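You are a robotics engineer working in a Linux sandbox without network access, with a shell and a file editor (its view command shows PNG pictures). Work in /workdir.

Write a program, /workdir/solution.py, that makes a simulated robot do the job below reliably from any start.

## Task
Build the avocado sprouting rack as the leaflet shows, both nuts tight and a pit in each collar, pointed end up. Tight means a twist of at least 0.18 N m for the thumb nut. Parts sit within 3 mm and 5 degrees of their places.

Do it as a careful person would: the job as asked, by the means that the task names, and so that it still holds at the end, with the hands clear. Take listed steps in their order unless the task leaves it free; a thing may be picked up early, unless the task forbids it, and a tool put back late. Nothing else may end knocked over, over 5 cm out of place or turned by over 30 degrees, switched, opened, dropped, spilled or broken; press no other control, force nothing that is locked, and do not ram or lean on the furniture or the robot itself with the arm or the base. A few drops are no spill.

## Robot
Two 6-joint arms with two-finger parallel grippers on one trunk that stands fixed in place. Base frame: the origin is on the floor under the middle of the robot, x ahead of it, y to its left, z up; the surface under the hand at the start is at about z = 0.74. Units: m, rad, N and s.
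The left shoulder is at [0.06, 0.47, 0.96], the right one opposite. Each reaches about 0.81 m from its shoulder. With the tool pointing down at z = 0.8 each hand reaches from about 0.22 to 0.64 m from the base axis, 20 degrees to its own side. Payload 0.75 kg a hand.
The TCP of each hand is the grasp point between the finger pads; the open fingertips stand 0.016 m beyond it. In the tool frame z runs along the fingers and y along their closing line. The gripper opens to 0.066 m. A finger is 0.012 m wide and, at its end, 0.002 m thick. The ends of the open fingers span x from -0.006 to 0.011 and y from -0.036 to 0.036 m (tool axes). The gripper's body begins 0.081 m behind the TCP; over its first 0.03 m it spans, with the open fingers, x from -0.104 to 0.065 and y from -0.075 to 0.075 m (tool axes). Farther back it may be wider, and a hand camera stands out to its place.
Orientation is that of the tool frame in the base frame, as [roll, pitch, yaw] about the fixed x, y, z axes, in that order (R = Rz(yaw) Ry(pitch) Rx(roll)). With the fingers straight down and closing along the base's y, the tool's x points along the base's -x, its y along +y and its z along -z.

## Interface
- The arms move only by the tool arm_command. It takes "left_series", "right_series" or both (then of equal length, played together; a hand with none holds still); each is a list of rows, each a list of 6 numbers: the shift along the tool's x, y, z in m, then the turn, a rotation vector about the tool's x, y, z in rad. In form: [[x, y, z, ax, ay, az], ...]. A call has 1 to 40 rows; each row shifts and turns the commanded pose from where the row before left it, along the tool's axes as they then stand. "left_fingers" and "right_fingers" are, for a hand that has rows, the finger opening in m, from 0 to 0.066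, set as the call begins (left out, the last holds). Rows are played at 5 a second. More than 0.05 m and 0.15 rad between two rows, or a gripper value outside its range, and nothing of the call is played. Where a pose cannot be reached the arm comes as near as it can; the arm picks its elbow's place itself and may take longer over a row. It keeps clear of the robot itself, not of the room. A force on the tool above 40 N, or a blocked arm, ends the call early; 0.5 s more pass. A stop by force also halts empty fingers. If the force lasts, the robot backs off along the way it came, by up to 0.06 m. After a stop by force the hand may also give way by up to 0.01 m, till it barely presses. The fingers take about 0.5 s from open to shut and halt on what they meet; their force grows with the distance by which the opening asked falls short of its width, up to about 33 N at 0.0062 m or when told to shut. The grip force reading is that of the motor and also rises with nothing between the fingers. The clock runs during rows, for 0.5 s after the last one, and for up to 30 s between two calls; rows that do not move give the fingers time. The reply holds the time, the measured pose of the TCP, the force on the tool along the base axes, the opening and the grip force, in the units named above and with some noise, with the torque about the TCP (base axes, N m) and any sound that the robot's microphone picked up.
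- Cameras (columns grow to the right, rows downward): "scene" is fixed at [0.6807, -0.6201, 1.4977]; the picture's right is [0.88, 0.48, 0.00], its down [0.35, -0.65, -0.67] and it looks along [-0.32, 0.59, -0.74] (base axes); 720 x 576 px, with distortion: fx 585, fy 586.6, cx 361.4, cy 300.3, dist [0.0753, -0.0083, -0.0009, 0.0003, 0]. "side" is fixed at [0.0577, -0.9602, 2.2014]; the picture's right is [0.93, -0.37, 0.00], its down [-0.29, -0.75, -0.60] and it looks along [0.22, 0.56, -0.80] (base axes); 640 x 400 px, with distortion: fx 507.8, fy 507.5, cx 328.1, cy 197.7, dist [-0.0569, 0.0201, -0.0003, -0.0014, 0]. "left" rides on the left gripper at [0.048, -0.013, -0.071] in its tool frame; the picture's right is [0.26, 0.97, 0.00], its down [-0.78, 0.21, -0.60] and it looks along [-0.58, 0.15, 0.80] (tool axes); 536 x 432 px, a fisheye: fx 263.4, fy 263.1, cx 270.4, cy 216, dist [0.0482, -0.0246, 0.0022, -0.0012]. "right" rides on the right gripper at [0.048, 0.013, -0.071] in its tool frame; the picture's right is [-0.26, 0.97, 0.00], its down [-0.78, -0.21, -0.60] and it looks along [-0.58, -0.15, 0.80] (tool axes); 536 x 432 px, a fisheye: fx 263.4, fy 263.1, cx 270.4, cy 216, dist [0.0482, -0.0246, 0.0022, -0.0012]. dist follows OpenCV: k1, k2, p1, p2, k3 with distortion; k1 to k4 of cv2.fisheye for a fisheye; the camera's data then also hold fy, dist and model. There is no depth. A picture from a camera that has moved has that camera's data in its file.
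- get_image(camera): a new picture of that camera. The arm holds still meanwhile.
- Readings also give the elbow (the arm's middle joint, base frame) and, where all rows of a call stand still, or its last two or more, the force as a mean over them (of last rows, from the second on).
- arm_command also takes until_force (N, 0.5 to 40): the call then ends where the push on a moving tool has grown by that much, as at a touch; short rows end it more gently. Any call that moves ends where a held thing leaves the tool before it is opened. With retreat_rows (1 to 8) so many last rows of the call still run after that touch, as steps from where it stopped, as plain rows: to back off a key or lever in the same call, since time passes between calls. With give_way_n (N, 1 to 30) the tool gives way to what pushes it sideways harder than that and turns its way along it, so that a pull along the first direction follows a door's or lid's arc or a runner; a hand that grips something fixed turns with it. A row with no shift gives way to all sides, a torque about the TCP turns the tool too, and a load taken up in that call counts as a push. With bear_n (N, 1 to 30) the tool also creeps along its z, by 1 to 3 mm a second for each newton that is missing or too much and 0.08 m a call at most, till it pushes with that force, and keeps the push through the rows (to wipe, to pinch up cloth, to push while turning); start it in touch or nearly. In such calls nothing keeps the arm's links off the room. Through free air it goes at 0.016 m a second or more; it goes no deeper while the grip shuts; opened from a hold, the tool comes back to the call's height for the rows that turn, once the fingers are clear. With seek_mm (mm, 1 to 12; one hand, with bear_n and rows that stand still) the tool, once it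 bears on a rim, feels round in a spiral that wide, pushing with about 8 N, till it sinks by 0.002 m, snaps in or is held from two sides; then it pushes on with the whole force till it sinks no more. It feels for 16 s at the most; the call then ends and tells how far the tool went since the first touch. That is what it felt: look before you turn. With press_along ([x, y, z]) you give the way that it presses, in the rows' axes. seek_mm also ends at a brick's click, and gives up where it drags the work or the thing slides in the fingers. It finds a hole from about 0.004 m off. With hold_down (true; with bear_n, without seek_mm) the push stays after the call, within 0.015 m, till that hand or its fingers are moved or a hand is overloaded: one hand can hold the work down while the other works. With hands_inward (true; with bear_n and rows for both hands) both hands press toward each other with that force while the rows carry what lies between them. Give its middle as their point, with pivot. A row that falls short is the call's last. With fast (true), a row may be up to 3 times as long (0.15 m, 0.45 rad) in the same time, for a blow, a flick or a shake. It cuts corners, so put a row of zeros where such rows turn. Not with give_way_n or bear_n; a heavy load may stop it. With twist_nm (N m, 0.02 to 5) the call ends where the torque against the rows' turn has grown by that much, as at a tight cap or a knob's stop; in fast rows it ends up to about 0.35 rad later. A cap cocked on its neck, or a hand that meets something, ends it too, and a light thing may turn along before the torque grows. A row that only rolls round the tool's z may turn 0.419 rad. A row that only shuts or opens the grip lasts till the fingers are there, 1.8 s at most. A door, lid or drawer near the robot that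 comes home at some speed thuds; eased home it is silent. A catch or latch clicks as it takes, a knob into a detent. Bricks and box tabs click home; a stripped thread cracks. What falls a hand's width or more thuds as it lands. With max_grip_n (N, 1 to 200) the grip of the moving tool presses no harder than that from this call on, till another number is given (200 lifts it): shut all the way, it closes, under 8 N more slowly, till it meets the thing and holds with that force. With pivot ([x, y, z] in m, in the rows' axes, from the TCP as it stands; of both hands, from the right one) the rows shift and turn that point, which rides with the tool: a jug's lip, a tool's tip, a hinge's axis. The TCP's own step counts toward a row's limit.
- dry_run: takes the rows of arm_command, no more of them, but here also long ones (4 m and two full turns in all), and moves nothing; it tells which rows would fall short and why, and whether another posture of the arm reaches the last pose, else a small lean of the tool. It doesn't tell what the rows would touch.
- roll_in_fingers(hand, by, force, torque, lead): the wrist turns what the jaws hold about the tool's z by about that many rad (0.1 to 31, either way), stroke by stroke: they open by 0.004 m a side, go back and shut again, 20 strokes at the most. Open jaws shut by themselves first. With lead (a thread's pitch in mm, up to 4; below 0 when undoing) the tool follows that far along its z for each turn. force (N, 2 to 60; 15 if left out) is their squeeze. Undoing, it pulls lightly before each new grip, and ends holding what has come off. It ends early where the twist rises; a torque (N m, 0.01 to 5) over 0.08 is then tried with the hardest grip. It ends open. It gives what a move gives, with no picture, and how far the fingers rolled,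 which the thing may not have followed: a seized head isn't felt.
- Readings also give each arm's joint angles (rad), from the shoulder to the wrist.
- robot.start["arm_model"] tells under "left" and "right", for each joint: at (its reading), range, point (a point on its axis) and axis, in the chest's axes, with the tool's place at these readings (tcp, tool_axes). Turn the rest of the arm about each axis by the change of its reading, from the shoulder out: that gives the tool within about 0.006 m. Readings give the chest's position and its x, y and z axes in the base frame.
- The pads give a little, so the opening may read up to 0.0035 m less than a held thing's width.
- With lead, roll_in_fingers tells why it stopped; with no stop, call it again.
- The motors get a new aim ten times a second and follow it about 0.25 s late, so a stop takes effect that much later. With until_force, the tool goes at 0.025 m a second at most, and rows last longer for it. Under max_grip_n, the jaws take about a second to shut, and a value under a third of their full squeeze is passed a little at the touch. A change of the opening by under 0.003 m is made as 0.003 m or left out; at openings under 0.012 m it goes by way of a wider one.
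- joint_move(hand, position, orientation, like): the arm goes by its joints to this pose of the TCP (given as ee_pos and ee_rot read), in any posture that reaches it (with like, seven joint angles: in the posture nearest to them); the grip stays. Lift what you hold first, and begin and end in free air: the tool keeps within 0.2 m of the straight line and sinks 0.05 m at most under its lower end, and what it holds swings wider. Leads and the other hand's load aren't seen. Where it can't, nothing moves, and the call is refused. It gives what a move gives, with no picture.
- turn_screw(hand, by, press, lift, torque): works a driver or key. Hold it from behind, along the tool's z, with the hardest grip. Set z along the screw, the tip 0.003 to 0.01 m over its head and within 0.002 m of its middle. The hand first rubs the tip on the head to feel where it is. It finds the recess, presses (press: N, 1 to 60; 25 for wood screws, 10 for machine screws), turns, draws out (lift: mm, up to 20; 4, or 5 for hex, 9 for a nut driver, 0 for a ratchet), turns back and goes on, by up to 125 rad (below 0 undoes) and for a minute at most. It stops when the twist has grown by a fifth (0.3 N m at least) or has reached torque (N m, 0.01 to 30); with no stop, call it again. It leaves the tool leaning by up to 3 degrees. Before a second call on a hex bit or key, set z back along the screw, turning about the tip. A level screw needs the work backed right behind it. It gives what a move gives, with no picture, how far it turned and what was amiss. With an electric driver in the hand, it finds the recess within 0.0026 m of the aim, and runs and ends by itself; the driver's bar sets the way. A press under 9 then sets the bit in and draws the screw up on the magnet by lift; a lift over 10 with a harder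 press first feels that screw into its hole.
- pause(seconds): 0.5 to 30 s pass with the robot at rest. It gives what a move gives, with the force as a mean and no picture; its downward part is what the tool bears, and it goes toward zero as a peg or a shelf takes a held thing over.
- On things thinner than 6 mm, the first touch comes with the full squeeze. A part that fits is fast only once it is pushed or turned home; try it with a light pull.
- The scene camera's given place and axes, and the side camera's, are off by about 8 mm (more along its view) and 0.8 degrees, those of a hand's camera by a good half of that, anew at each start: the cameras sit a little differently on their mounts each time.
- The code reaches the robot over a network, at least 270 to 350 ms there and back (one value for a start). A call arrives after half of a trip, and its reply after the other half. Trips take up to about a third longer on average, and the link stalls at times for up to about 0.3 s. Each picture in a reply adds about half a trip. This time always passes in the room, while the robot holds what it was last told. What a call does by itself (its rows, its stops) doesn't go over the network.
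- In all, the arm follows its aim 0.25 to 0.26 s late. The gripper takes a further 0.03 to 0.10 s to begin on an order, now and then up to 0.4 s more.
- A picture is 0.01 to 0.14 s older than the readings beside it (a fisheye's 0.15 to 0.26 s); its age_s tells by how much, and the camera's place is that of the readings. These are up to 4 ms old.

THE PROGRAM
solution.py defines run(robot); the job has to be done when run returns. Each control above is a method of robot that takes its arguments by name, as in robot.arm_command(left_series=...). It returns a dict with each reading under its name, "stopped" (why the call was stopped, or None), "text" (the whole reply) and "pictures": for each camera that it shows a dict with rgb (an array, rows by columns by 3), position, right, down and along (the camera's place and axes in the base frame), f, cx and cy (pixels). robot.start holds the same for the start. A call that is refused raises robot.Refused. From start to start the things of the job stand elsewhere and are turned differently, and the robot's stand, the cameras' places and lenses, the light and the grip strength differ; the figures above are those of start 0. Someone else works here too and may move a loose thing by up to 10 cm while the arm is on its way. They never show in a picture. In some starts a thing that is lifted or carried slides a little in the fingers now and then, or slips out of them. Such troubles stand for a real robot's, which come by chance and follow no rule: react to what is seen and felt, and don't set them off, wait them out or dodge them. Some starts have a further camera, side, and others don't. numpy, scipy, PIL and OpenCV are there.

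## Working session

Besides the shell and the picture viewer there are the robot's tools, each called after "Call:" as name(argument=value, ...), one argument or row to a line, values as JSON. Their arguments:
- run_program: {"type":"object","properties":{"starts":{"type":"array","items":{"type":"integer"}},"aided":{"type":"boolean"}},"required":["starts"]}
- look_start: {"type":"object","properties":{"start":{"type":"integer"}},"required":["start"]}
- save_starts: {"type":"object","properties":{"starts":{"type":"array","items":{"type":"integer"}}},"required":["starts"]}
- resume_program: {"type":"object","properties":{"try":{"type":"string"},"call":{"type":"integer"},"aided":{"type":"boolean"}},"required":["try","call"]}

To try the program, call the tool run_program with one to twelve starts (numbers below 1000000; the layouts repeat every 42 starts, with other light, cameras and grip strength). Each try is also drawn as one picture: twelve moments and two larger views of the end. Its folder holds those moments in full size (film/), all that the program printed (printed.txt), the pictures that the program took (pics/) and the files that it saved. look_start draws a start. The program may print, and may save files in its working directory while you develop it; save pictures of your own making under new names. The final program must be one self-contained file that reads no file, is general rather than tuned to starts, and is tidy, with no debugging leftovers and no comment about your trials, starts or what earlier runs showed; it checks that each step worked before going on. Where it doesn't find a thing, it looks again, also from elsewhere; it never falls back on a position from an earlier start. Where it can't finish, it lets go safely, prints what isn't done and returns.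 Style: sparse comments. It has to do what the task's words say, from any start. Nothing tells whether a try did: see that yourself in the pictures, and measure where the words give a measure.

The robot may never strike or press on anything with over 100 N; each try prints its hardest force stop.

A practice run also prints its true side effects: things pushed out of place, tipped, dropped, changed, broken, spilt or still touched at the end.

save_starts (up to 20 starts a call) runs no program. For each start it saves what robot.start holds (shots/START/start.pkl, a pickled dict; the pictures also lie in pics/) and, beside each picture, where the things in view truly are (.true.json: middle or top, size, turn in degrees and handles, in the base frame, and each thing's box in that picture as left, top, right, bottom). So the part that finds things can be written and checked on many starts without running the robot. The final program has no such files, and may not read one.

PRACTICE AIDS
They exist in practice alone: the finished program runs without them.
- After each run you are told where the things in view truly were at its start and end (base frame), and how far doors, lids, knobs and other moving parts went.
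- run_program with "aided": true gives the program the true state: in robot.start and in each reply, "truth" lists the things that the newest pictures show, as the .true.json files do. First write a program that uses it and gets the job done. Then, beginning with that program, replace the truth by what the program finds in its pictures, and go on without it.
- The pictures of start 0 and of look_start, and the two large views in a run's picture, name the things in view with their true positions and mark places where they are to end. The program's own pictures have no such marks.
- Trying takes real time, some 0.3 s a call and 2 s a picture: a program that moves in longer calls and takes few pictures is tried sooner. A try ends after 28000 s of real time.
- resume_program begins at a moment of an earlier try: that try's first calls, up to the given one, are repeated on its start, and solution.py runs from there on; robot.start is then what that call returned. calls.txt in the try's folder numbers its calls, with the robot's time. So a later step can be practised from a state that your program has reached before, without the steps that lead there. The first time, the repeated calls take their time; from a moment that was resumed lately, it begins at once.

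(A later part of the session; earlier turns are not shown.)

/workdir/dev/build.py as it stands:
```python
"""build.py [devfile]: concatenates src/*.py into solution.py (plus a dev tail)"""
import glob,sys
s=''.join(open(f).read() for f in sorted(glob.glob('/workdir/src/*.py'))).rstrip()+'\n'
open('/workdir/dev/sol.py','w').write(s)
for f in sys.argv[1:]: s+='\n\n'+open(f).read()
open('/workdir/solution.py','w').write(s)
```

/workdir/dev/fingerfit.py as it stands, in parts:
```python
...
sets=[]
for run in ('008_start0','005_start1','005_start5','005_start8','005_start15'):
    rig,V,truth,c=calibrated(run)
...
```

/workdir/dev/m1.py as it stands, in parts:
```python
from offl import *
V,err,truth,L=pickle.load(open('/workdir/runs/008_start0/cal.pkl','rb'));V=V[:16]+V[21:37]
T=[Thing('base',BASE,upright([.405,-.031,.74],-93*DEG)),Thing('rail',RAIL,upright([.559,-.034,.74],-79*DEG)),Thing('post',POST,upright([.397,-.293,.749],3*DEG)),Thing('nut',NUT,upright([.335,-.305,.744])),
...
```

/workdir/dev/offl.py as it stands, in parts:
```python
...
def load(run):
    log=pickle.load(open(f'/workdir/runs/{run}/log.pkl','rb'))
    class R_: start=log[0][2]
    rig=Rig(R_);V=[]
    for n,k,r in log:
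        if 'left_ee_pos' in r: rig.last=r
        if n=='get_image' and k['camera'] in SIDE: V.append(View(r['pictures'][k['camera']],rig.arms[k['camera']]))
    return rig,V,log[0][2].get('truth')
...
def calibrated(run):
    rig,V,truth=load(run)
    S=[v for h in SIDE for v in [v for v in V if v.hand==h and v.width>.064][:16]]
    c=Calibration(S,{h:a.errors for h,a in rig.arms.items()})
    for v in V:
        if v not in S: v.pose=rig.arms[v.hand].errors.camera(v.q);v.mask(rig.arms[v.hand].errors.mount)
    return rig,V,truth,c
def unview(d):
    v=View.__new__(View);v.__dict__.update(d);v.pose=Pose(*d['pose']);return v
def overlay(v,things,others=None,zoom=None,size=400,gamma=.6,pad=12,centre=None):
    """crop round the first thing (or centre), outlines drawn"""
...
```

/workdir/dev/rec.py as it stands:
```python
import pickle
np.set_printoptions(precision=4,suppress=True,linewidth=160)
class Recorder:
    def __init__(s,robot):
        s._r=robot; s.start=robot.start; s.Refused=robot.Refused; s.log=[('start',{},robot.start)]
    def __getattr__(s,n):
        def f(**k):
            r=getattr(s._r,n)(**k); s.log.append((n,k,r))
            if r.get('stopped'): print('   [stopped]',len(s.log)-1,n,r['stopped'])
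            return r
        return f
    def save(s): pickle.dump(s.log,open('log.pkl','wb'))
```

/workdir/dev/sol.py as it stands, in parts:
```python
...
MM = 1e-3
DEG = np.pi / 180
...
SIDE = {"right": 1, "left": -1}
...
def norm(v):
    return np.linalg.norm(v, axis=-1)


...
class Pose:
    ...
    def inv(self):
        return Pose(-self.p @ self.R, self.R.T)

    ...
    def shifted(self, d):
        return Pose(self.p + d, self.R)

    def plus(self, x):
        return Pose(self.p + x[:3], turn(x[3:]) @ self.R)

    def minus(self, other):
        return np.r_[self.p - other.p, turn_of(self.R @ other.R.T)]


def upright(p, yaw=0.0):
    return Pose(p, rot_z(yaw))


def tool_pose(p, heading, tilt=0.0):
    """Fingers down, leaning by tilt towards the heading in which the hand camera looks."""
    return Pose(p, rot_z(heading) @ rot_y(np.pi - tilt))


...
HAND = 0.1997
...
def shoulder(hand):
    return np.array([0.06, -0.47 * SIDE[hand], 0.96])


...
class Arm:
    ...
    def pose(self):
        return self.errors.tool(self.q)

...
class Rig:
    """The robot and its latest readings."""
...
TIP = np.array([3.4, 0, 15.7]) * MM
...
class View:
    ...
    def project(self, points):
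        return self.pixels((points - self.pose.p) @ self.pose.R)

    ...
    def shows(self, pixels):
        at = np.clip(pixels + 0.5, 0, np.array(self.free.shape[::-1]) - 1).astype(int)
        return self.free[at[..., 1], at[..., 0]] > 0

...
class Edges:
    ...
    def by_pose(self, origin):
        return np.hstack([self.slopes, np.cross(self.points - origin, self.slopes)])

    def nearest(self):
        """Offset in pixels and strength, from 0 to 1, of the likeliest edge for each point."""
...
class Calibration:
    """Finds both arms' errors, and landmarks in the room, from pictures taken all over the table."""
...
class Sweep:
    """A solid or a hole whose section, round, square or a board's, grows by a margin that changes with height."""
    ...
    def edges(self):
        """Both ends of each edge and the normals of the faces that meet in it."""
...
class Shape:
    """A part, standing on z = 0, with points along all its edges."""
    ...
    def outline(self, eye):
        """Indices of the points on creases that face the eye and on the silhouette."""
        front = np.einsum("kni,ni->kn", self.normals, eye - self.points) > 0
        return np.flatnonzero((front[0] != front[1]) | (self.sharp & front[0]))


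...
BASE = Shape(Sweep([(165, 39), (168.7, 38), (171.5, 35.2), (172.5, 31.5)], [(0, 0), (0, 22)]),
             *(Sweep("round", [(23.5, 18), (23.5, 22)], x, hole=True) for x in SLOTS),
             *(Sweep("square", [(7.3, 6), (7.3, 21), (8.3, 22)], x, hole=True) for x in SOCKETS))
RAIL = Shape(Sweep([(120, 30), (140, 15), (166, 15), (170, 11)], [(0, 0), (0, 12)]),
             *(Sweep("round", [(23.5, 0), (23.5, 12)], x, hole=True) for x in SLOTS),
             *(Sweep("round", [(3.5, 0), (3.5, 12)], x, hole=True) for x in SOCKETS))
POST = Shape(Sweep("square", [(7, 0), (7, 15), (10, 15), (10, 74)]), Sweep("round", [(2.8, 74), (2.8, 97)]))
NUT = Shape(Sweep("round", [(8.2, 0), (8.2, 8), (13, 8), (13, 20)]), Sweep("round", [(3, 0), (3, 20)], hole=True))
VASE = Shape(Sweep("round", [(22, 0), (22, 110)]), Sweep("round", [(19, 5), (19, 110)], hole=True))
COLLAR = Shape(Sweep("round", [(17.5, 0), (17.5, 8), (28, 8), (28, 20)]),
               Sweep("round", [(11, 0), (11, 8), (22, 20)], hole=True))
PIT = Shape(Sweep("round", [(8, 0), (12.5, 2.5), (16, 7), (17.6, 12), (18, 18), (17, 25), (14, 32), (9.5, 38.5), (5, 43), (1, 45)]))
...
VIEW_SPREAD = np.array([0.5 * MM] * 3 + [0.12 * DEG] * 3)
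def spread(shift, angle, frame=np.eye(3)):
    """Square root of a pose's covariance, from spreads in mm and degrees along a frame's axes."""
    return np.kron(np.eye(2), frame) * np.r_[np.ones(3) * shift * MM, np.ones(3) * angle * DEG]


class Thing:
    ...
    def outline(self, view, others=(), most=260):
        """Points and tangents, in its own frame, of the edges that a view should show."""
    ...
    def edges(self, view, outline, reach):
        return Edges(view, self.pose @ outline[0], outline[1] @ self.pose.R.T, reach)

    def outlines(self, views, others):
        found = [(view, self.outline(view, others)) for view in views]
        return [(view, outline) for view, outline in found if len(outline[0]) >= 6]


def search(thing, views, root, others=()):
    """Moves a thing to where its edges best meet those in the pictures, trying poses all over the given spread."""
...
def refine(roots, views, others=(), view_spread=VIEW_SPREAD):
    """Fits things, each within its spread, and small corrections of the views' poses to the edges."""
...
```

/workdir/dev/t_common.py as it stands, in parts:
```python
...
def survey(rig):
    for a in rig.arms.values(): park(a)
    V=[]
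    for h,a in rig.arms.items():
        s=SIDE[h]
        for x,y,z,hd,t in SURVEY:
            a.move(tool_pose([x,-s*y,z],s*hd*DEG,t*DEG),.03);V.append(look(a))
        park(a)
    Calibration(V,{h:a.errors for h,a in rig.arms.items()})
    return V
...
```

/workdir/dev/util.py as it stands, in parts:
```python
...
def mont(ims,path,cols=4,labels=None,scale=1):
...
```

View /workdir/tmp/a.png

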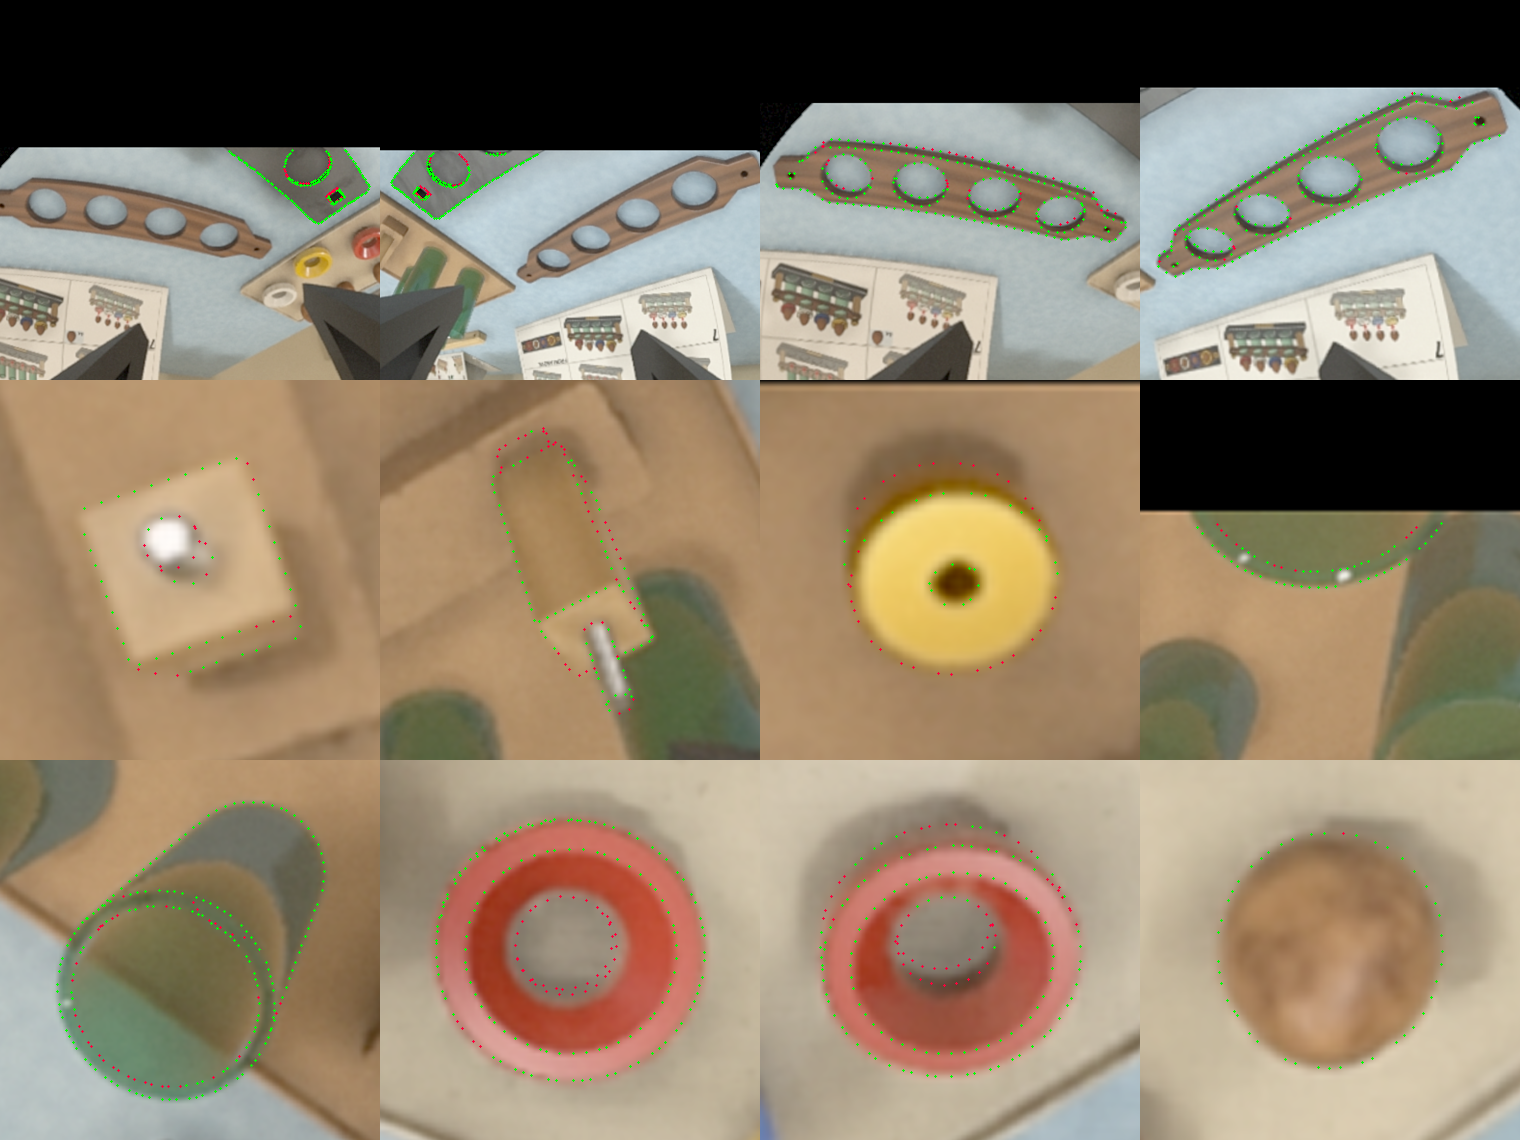

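```bash
cd /workdir/dev && cat > measure.py <<'E'
from offl import *
import sol
class DShape(Shape):
    def __init__(s,*sw,count=None):
        Shape.__init__(s,*sw);edges=np.concatenate([x.edges() for x in sw])
        s.count=np.ceil(norm(edges[:,1]-edges[:,0])/.002).astype(int) if count is None else count
        a,b=np.repeat(edges,s.count,0).transpose(1,0,2)[:2];sh=np.concatenate([(np.arange(n)+.5)/n for n in s.count]);s.same=a+sh[:,None]*(b-a)
R='round';Q='square'
M={'base':(dict(L=172.5,W=39,c=7.5,H=22,r=23.5,d=4,p=66,s=152,h=7.3,ch=1,sd=16),lambda L,W,c,H,r,d,p,s,h,ch,sd:(Sweep([(L-c,W),(L-c*.5,W-c*.134),(L-c*.134,W-c*.5),(L,W-c)],[(0,0),(0,H)]),*(Sweep(R,[(r,H-d),(r,H)],x*p,True) for x in(-1.5,-.5,.5,1.5)),*(Sweep(Q,[(h,H-sd),(h,H-ch),(h+ch,H)],x*s,True) for x in(-1,1)))),
'rail':(dict(L=170,W=30,a=120,b=140,n=15,c=4,H=12,r=23.5,p=66,s=152,h=3.5),lambda L,W,a,b,n,c,H,r,p,s,h:(Sweep([(a,W),(b,n),(L-c,n),(L,n-c)],[(0,0),(0,H)]),*(Sweep(R,[(r,0),(r,H)],x*p,True) for x in(-1.5,-.5,.5,1.5)),*(Sweep(R,[(h,0),(h,H)],x*s,True) for x in(-1,1)))),
'post':(dict(t=7,a=15,w=10,b=75,r=2.5,H=97),lambda t,a,w,b,r,H:(Sweep(Q,[(t,0),(t,a),(w,a),(w,b)]),Sweep(R,[(r,b),(r,H)]))),
'nut':(dict(h=8.2,a=8,r=12.8,H=20,i=3),lambda h,a,r,H,i:(Sweep(R,[(h,0),(h,a),(r,a),(r,H)]),Sweep(R,[(i,0),(i,H)],0,True))),
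'vase':(dict(r=22,H=110,i=19.5),lambda r,H,i:(Sweep(R,[(r,0),(r,H)]),Sweep(R,[(i,5),(i,H)],0,True))),
'collar':(dict(s=17.5,a=8,r=28,H=20,i=13.5,b=6,f=22),lambda s,a,r,H,i,b,f:(Sweep(R,[(s,0),(s,a),(r,a),(r,H)]),Sweep(R,[(i,0),(i,b),(f,H)],0,True))),
'pit':(dict(a=8,b=12.5,c=16,d=17.6,e=18,f=17,g=14,h=9.5,i=5,H=45),lambda a,b,c,d,e,f,g,h,i,H:(Sweep(R,[(a,0),(b,2.5),(c,7),(d,12),(e,18),(f,25),(g,32),(h,38.5),(i,42.5),(1,H)]),))}
kind=sys.argv[1];par,build=M[kind];p=np.array(list(par.values()),float);p0=p.copy();shape=DShape(*build(*p));G=[]
for run in ('008_start0','005_start1','005_start5','005_start8','005_start15'):
    rig,V,truth,c=calibrated(run);V=[v for v in V[:37] if v.width>.064]
    T=[Thing(t['name'],{'base':BASE,'rail':RAIL,'post':POST,'vase':VASE,'collar':COLLAR,'pit':PIT}[t['name'].split()[-1]],upright([*t['centre'][:2],t['foot_top_z'][0]],t['yaw']*DEG)) for t in truth if t['tilt']<2]
    if run=='008_start0': T+=[Thing('nut',NUT,upright([.332,-.302,.744])),Thing('nut',NUT,upright([.336,-.383,.744]))]
    for t in [t for t in T if t.name.endswith(kind)][:2]:
        t.shape=shape;W=sorted([v for v in V if len(t.outline(v,T)[0])>20],key=lambda v:norm(v.pose.p-t.pose.p))[:10 if kind in('base','rail') else 6];W=[copy.copy(v) for v in W]
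        search(t,W,spread([6,6,.5],[.2,.2,1.5]),T);G.append([t,W,T,spread([5,5,.5],[.3,.3,2])])
S=pickle.load(open('/workdir/runs/010_start0/shots.pkl','rb'))
if kind+'_pre' in S:
    t=Thing(kind,shape,G[0][0].pose if kind in('post','nut','vase') else upright({'collar':[.422,.234,.744],'pit':[.360,.326,.744]}[kind]));W=[unview(S[kind+k][0]) for k in('_pre','_at')]
    search(t,W,spread([2,2,.5],[.2,.2,1.5]));G.append([t,W,[],spread([5,5,.5],[.3,.3,2])]);z=t.pose.p[2]-{'post':.8067,'nut':.7518,'vase':.8337,'collar':.7564,'pit':.7598}[kind]
    for k in(0,1):
        d,T=S[kind+'_side%d'%k];t=Thing(kind,shape,upright(Pose(*T)@TIP+[0,0,z]));W=[unview(d)];search(t,W,spread([2,1,2],[1,2,.5]));G.append([t,W,[],spread([5,.5,5],[1,3,.5])]);G.append(G[-1][:]);G[-1][0]=copy.copy(t);G[-1][1]=[copy.copy(W[0])]
P0=[[g[0].pose]+[v.pose for v in g[1]] for g in G]
for reach in(5,5,4,3,3,3,3,3):
    shape=DShape(*build(*p));dP=np.array([(DShape(*build(*(p+.01*e)),count=shape.count).same-shape.same)/.01 for e in np.eye(len(p))]);k=len(p)
    from scipy.spatial import cKDTree;tree=cKDTree(shape.same);N=np.eye(k)/9;g_=(p-p0)/9;back=[];sup=[]
    for (t,W,T,root),B in zip(G,P0):
        t.shape=shape;bodies=[t]+W;n=k+6*len(bodies);H=np.zeros((n,n));H[k:,k:]=block_diag(np.linalg.inv(root@root.T),*[np.diag((VIEW_SPREAD*.5)**-2.)]*len(W));g=np.zeros(n);g[k:]=H[k:,k:]@np.concatenate([b.pose.minus(q) for b,q in zip(bodies,B)])
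        for v,o in t.outlines(W,T):
            e=t.edges(v,o,reach);off,st=e.nearest();idx=tree.query(o[0])[1]
            J=np.hstack([np.einsum('kni,ni->nk',dP[:,idx],e.slopes@t.pose.R),e.by_pose(t.pose.p),-e.by_pose(v.pose.p)]);w=.3*st/(.16+(1.5*off/reach)**2)/(1+4*(off/reach)**2)
            at=np.r_[np.arange(k+6),k+6*bodies.index(v)+np.arange(6)];H[np.ix_(at,at)]+=J.T*w@J;g[at]-=J.T@(w*off);sup.append(np.mean(st*np.exp(-off**2)))
        Hi=np.linalg.inv(H[k:,k:]);N+=H[:k,:k]-H[:k,k:]@Hi@H[k:,:k];g_+=g[:k]-H[:k,k:]@Hi@g[k:];back.append((bodies,Hi,H[k:,:k],g[k:]))
    d=-np.linalg.solve(N,g_);p+=d
    for bodies,Hi,C,g in back:
        for b,s in zip(bodies,(-Hi@(g+C@d)).reshape(-1,6)): b.pose=b.pose.plus(s)
print(kind,'sup %.2f'%np.mean(sup),' '.join('%s=%.2f(%.2f)'%x for x in zip(par,p,np.sqrt(np.diag(np.linalg.inv(N))))),'z',np.round([g[0].pose.p[2]*1e3 for g in G[:10]],1))
pickle.dump([overlay(v,[g[0]],g[2],size=400) for g in (G[-5:-2:2] if kind+'_pre' in S else G[:1]) for v in g[1][:2]][:3],open(f'/workdir/tmp/ov_{kind}.pkl','wb'))
E
(for k in base post vase pit; do python3 measure.py $k; done) & (for k in rail nut collar; do python3 measure.py $k; done); wait
```

```text
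base sup 0.79 L=172.37(0.08) W=38.99(0.03) c=8.35(0.18) H=20.41(0.11) r=23.76(0.02) d=0.28(0.06) p=65.95(0.03) s=152.17(0.07) h=7.60(0.04) ch=-0.05(0.05) sd=15.19(0.18) z [740.2 739.6 738.5 738.4 741. ]
rail sup 0.90 L=170.03(0.10) W=29.88(0.04) a=117.84(0.15) b=140.32(0.17) n=14.87(0.05) c=4.14(0.15) H=9.97(0.04) r=22.98(0.02) p=65.98(0.03) s=152.08(0.12) h=3.34(0.07) z [740.8 740.3 738.7 739.2 741.6]
nut sup 0.69 h=8.37(0.08) a=7.06(0.11) r=12.07(0.04) H=19.71(0.12) i=3.14(0.05) z [743.2 743.5 743.  913.1 913.1 912.1 912.1]
post sup 0.64 t=6.79(0.05) a=14.69(0.11) w=9.78(0.01) b=73.81(0.11) r=2.49(0.02) H=95.49(0.14) z [748.8 748.7 748.5 748.2 748.7 748.9 748.4 749.  749.9 750.2]
collar sup 0.74 s=17.35(0.11) a=8.29(0.07) r=27.48(0.02) H=19.60(0.06) i=12.67(0.02) b=10.15(0.08) f=21.18(0.02) z [744.3 744.4 743.4 744.  741.7 742.6 742.1 742.5 745.  744.9]
vase sup 0.70 r=21.85(0.02) H=109.64(0.09) i=19.49(0.02) z [744.  744.1 743.8 743.7 744.  743.9 743.9 744.  745.3 745.2]
pit sup 0.87 a=6.50(0.61) b=12.37(0.20) c=15.48(0.09) d=17.08(0.05) e=17.46(0.04) f=16.56(0.04) g=13.63(0.08) h=9.18(0.12) i=4.82(0.34) H=44.47(0.27) z [744.9 744.6 743.2 743.4 743.  742.4 743.1 743.  744.9 744.7]
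```

```bash
cd /workdir/dev && cat > m1.py <<'E'
from offl import *
rig,V,truth=load('004_start0');print(len(V),[i for i,v in enumerate(V) if v.width<.064])
rig8,V8,_=load('008_start0');V8=V8[:16]+V8[21:37];V=[v for v in V[10:] if v.width>.064]
err={h:a.errors for h,a in rig.arms.items()};c=Calibration(V8+V,err)
pickle.dump((V,err,truth,c.points),open('/workdir/runs/004_start0/cal.pkl','wb'))
z=c.points[:,2];X=c.points
B=upright([.405,-.031,.74],-93.4*DEG);Rl=upright([.560,-.033,.74],-79.6*DEG)
for n,P,w in(('base',B,.037),('rail',Rl,.028),('table',upright([.3,0,.74],np.pi/2),.03)):
    l=P.inv@X;k=(abs(l[:,0])<.165)&(abs(l[:,1])<w)&(c.loose[:,2,2]<.0008**2);print(n,np.sort(l[k,2]*1e3).round(1))
T=[Thing('base',BASE,B),Thing('rail',RAIL,Rl)];ims=[]
for t in T:
    W=[copy.copy(v) for v in V if len(t.outline(v,T)[0])>20 and norm(v.pose.p-t.pose.p)<.3];refine({t:spread([5,5,2],[.5,.5,2])},W,T,VIEW_SPREAD*.3);print(t.pose.p*1e3,t.support)
    for x,r in((.152,.012),(-.152,.012),(.099,.028),(-.099,.028)):
        p=t.pose@[x,0,t.shape.height];v=min([v for v in W if v.shows(v.project(p+r*np.r_[np.eye(3)[:2],-np.eye(3)[:2]])).all()],key=lambda v:norm(v.pose.p-p));print((t.pose.inv@v.pose.p-[x,0,0])*1e3)
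        ims.append(overlay(v,[t],T,centre=(p,r),size=380,pad=5))
mont(ims,'/workdir/tmp/a.png',cols=4)
E
python3 m1.py
```

```text
46 [2, 3, 4, 5, 6, 7, 8, 9]
base [20.7 20.9 20.9 21.7 21.8 22.  22.2 22.3 22.4 22.4 22.5 22.6 29.9]
rail [ 0.5  1.5  1.8  2.2  2.5  3.1  8.6 11.3 11.4 11.4 11.5 11.7 11.9 11.9 11.9 12.  12.1 12.2 12.5 12.5 12.6 12.7 14.2 15.3 15.7]
table []
[404.81 -29.94 738.95] 0.6471734221029788
[-14.93 -45.89 135.45]
[-20.34 -53.09 141.31]
[ 12.23 -38.69 152.08]
[ 11.39 -71.17 190.02]
[559.95 -32.94 739.12] 0.63157871184156
[ 19.25 -94.31 134.  ]
[-27.7  -85.29 219.76]
[ 72.25 -94.31 134.  ]
[-80.7  -85.29 219.76]
```

View /workdir/tmp/a.png

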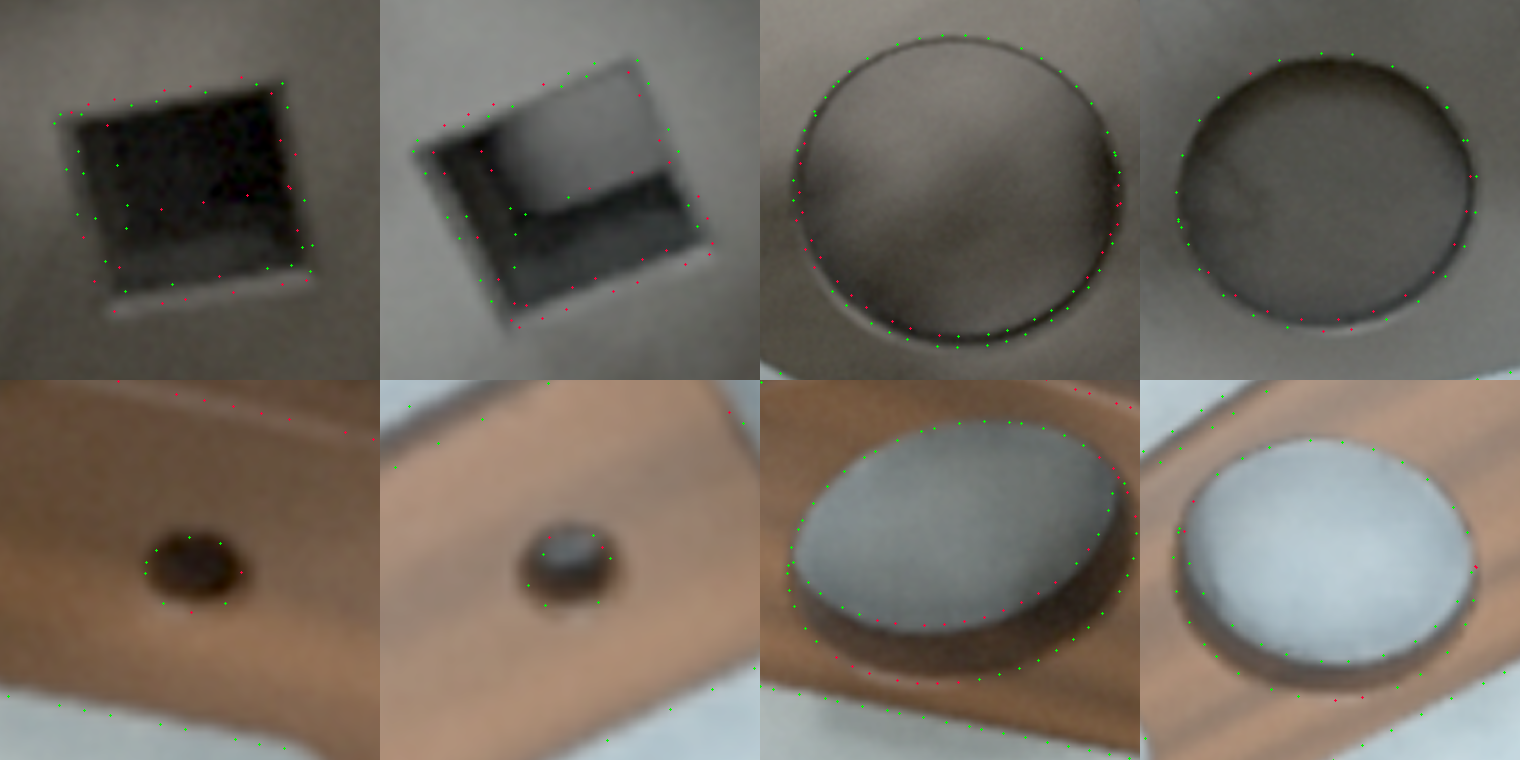

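```bash
cd /workdir && cat > src/f_shapez.py <<'E'
SLOTS = np.array([-99, -33, 33, 99])
SOCKETS = np.array([-152, 152])

# In mm, as the cameras see them: chamfers are left out.
BASE = Shape(Sweep([(164, 39), (168.2, 37.9), (171.3, 34.8), (172.4, 30.6)], [(0, 0), (0, 20.7)]),
             *(Sweep("round", [(23.5, 18), (23.5, 20.7)], x, hole=True) for x in SLOTS),
             *(Sweep("square", [(7.5, 5.5), (7.5, 20.7)], x, hole=True) for x in SOCKETS))
RAIL = Shape(Sweep([(118, 29.9), (140, 14.9), (166, 14.9), (170, 10.8)], [(0, 0.5), (0, 10.6)]),
             *(Sweep("round", [(23, 0.5), (23, 10.6)], x, hole=True) for x in SLOTS),
             *(Sweep("round", [(3.3, 0.5), (3.3, 10.6)], x, hole=True) for x in SOCKETS))
POST = Shape(Sweep("square", [(6.8, 0.3), (6.8, 15), (9.8, 15), (9.8, 74.3)]), Sweep("round", [(2.5, 74.3), (2.5, 96)]))
NUT = Shape(Sweep("round", [(8.3, 0), (8.3, 7.2), (12.2, 7.2), (12.2, 19.7)]), Sweep("round", [(3.1, 0), (3.1, 19.7)], hole=True))
VASE = Shape(Sweep("round", [(21.9, 0), (21.9, 109.7)]), Sweep("round", [(19.5, 5), (19.5, 109.7)], hole=True))
COLLAR = Shape(Sweep("round", [(17.4, 0), (17.4, 8.2), (27.5, 8.2), (27.5, 19.6)]),
               Sweep("round", [(12.7, 0), (12.7, 10), (21.2, 19.6)], hole=True))
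PIT = Shape(Sweep("round", [(7, 0), (12.4, 2.5), (15.5, 7), (17.1, 12), (17.5, 18), (16.6, 25), (13.6, 32), (9.2, 38.5),
                            (4.8, 42.5), (1, 44.5)]))


E
python3 dev/build.py
cd dev; cat > m1.py <<'E'
from offl import *
import json,glob
def mintilt(h,p,heads,zs,rmax=.59):
    for t in range(0,50,5):
        for hd in heads:
            for sg in(1,):
                ok=True
                for z in zs:
                    T=tool_pose([p[0],p[1],z],hd,sg*t*DEG);T=T.shifted(-T.R@TIP);ok&=norm(T.p-T.R[:,2]*HAND-shoulder(h))<rmax
                if ok: return t
    return 99
ALL=np.arange(-90,91,10)*DEG
for s in range(20):
    T={}
    for f in glob.glob(f'/workdir/shots/{s}/pics/*.true.json'):
        for t in json.load(open(f))['things']: T[t['name'],tuple(t['centre'])]=t
    g=lambda n:[t for t in T.values() if n in t['name']]
    b=g('base')[0];r=g('rail')[0];B=upright(b['centre'],b['yaw']*DEG);R=upright(r['centre'],r['yaw']*DEG);q=np.arange(4)*np.pi/2
    o='%2d b(%.2f %+.2f) r(%.2f %+.2f)'%(s,*B.p[:2],*R.p[:2])
    o+=' post %2d %2d'%tuple(mintilt(h,B@[.152*SIDE[h],0,0],B.yaw+q,(.785,.81)) for h in SIDE)
    o+=' nut %2d %2d'%tuple(mintilt(h,B@[.152*SIDE[h],0,0],ALL,(.85,.87)) for h in SIDE)
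    o+=' vaseR '+' '.join('%2d'%mintilt('right',B@[x*MM,0,0],ALL,(.85,.93)) for x in SLOTS[::-1])
    o+=' L '+' '.join('%2d'%mintilt('left',B@[x*MM,0,0],ALL,(.85,.93)) for x in SLOTS[::-1])
    o+=' | railpick '+' '.join('%2d'%min(mintilt(h,R@[x*MM,0,0],R.yaw+q,(.745,.76)) for h in SIDE) for x in (146,66,0,-66,-146))
    o+=' place '+' '.join('%2d'%min(mintilt(h,B@[x*MM,0,0],B.yaw+q,(.825,.86)) for h in SIDE) for x in (66,0,-66))
    o+=' far %2d %2d'%(max(mintilt('right',t['centre'],ALL,(.835,.86)) for t in g('vase')),max(mintilt('left',t['centre'],ALL,(.755,.78)) for t in g('pit')))
    print(o)
E
python3 m1.py
```

```text
 0 b(0.41 -0.02) r(0.56 -0.03) post  0  0 nut  0  0 vaseR  0  0 10 25 L 35 20 10  0 | railpick 10 20 30 25  0 place  0  0  0 far  0  0
 1 b(0.41 -0.09) r(0.56 -0.09) post  0  0 nut  0  0 vaseR  0  0  0 15 L 99 35 20 10 | railpick  0  0 15 35 25 place  0  0  0 far  0  5
 2 b(0.48 +0.07) r(0.61 +0.10) post  0  0 nut  0  0 vaseR 15 30 40 99 L 30 15  0  0 | railpick 45 99 30 15  5 place 20  0  0 far 15  0
 3 b(0.49 -0.08) r(0.64 -0.10) post  0  5 nut  0 10 vaseR  0  0 15 25 L 99 99 35 20 | railpick 20 25 35 99 99 place  0  5 20 far  0 25
 4 b(0.48 -0.03) r(0.60 -0.03) post  0  0 nut  0  0 vaseR  0 10 25 35 L 45 35 20 10 | railpick 15 25 45 99 20 place  0 15 15 far  0 10
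 5 b(0.40 +0.02) r(0.52 +0.02) post  0  0 nut  0  0 vaseR  0  5 20 35 L 25 10  0  0 | railpick  0 15 25 10  0 place  0  0  0 far  0  0
 6 b(0.40 +0.01) r(0.53 +0.04) post  0  0 nut  0  0 vaseR  0  0 20 35 L 25 10  0  0 | railpick  0 25 20 10  0 place  0  0  0 far  0  0
 7 b(0.45 -0.04) r(0.61 -0.03) post  0  0 nut  0  0 vaseR  0  0 15 30 L 45 30 15  0 | railpick  0 25 99 45 35 place  0  5  5 far  0 10
 8 b(0.50 -0.13) r(0.66 -0.14) post  0 15 nut  0 15 vaseR  0  0 10 20 L 99 99 45 30 | railpick 10 20 35 99 99 place  0  0 10 far  5 35
 9 b(0.45 -0.03) r(0.57 -0.02) post  0  0 nut  0  0 vaseR  0  5 15 30 L 45 30 15  0 | railpick  5 20 40 30 10 place  0  5  5 far  0  0
10 b(0.41 -0.02) r(0.55 -0.04) post  0  0 nut  0  0 vaseR  0  0 15 30 L 35 20 10  0 | railpick  0 10 30 30 10 place  0  0  0 far  0  0
11 b(0.46 -0.08) r(0.60 -0.05) post  0  0 nut  0  0 vaseR  0  0 10 20 L 99 40 25 10 | railpick 15 20 30 99 20 place  0  0 10 far  0 20
12 b(0.46 -0.13) r(0.60 -0.13) post  0 15 nut  0 15 vaseR  0  0  0 15 L 99 99 40 25 | railpick  0  5 20 35 99 place  0  0  0 far  0 20
13 b(0.40 -0.02) r(0.55 -0.02) post  0  0 nut  0  0 vaseR  0  0 10 25 L 35 20  5  0 | railpick  0 15 35 25 10 place  0  0  0 far  0  0
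14 b(0.50 -0.03) r(0.60 -0.05) post  0  0 nut  0  0 vaseR  0 15 25 40 L 99 40 25 15 | railpick 10 25 40 99 25 place  5 20 20 far  5  5
15 b(0.55 -0.09) r(0.65 -0.09) post  0 20 nut  0 15 vaseR  5 15 25 35 L 99 99 45 30 | railpick 15 30 45 99 99 place  5 20 35 far 10 20
16 b(0.49 -0.07) r(0.61 -0.08) post  0  0 nut  0  0 vaseR  0  5 15 25 L 99 45 30 15 | railpick  0 20 40 99 35 place  0  5 20 far  0 15
17 b(0.46 +0.03) r(0.60 +0.03) post  0  0 nut  0  0 vaseR 10 20 30 45 L 35 20  5  0 | railpick 25 45 99 25 10 place 10 10  0 far 10  0
18 b(0.39 +0.03) r(0.55 +0.02) post  0  0 nut  0  0 vaseR  0  5 20 35 L 20  5  0  0 | railpick  5 25 35 15  0 place  0  0  0 far  0  0
19 b(0.50 -0.11) r(0.64 -0.11) post  0 15 nut  0 15 vaseR  0  0 10 25 L 99 99 40 30 | railpick  5 20 40 99 99 place  0  0 15 far 10 30
```

```bash
cd /workdir/dev && cat > m1.py <<'E'
from offl import *
ims=[]
for s in range(20):
    d=pickle.load(open(f'/workdir/shots/{s}/start.pkl','rb'))
    ims.append(np.hstack([d['pictures'][h]['rgb'][:300,70:470] for h in('left','right')]))
mont(ims,'/workdir/tmp/a.png',cols=4,labels=range(20),scale=.42)
E
python3 m1.py; cat > t_survey.py <<'E'
def run(robot):
    robot=Recorder(robot); rig=Rig(robot)
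    try: survey(rig)
    finally: robot.save()
E
cd ..; python3 dev/build.py dev/rec.py dev/t_common.py dev/t_survey.py
```

```text
(no output)
```

View /workdir/tmp/a.png

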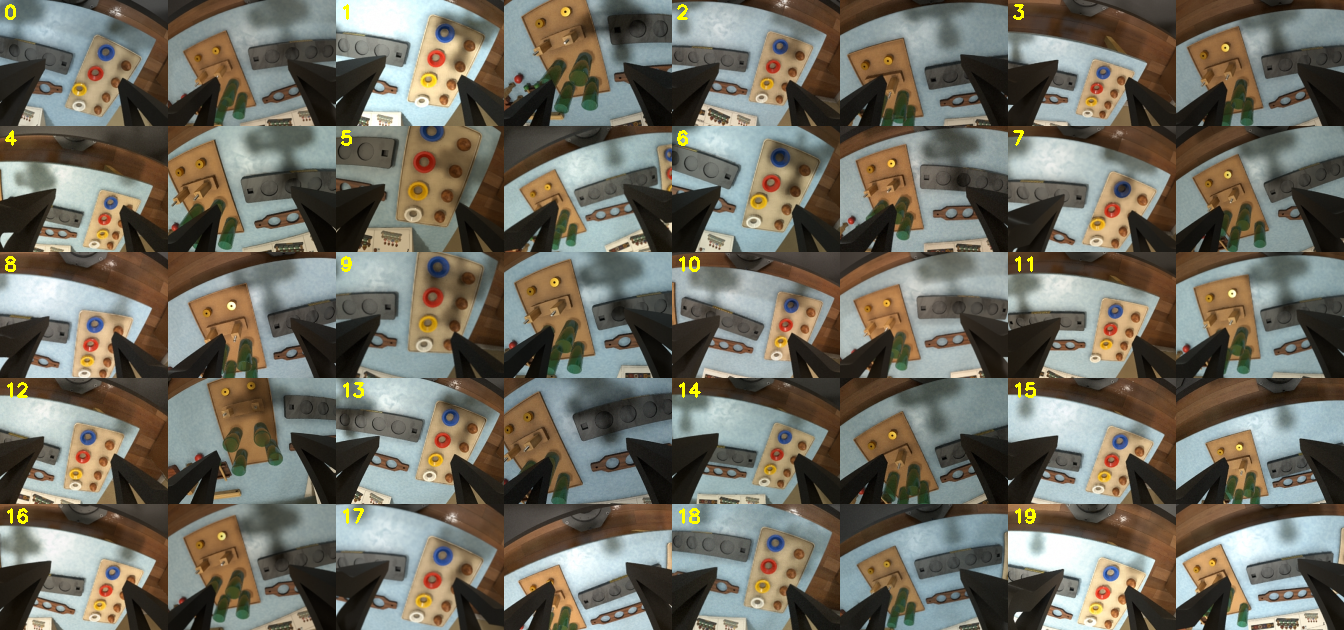

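```bash
cd /workdir/dev && cat > m1.py <<'E'
from offl import *
for s in range(20):
    d=pickle.load(open(f'/workdir/shots/{s}/start.pkl','rb'));print(s,np.array(d['left_ee_pos']),np.array(d['right_ee_pos']),end=' | ' if s%2==0 else '\n')
E
python3 m1.py; sed -i 's/^    for a in rig.arms.values(): park(a)/    for a in rig.arms.values(): a.move(tool_pose([*a.pose.p[:2],max(1.02,a.pose.p[2])],0));park(a)/' t_common.py; cd ..; python3 dev/build.py dev/rec.py dev/t_common.py dev/t_survey.py
```

```text
0 [0.31 0.16 1.04] [ 0.32 -0.14  1.03] | 1 [0.34 0.11 1.01] [ 0.41 -0.29  0.99]
2 [0.35 0.23 1.06] [ 0.34 -0.1   0.98] | 3 [0.27 0.1  1.07] [ 0.4  -0.25  1.02]
4 [0.26 0.12 1.07] [ 0.39 -0.14  0.97] | 5 [0.41 0.26 0.98] [ 0.28 -0.07  1.08]
6 [0.36 0.21 1.01] [ 0.33 -0.11  1.03] | 7 [0.33 0.12 0.99] [ 0.36 -0.21  1.05]
8 [0.35 0.04 1.  ] [ 0.4  -0.32  0.99] | 9 [0.38 0.17 0.99] [ 0.37 -0.19  0.99]
10 [0.27 0.09 1.07] [ 0.32 -0.14  1.04] | 11 [0.27 0.1  1.07] [ 0.37 -0.24  1.02]
12 [0.28 0.06 1.05] [ 0.44 -0.4   1.05] | 13 [0.33 0.13 1.04] [ 0.38 -0.16  0.98]
14 [0.28 0.08 1.08] [ 0.36 -0.22  1.  ] | 15 [0.34 0.08 1.04] [ 0.35 -0.23  1.07]
16 [0.28 0.06 1.06] [ 0.4  -0.24  1.03] | 17 [0.36 0.22 0.98] [ 0.28 -0.06  1.04]
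18 [0.35 0.23 1.04] [ 0.28 -0.08  1.07] | 19 [0.34 0.08 1.02] [ 0.36 -0.21  1.05]
```

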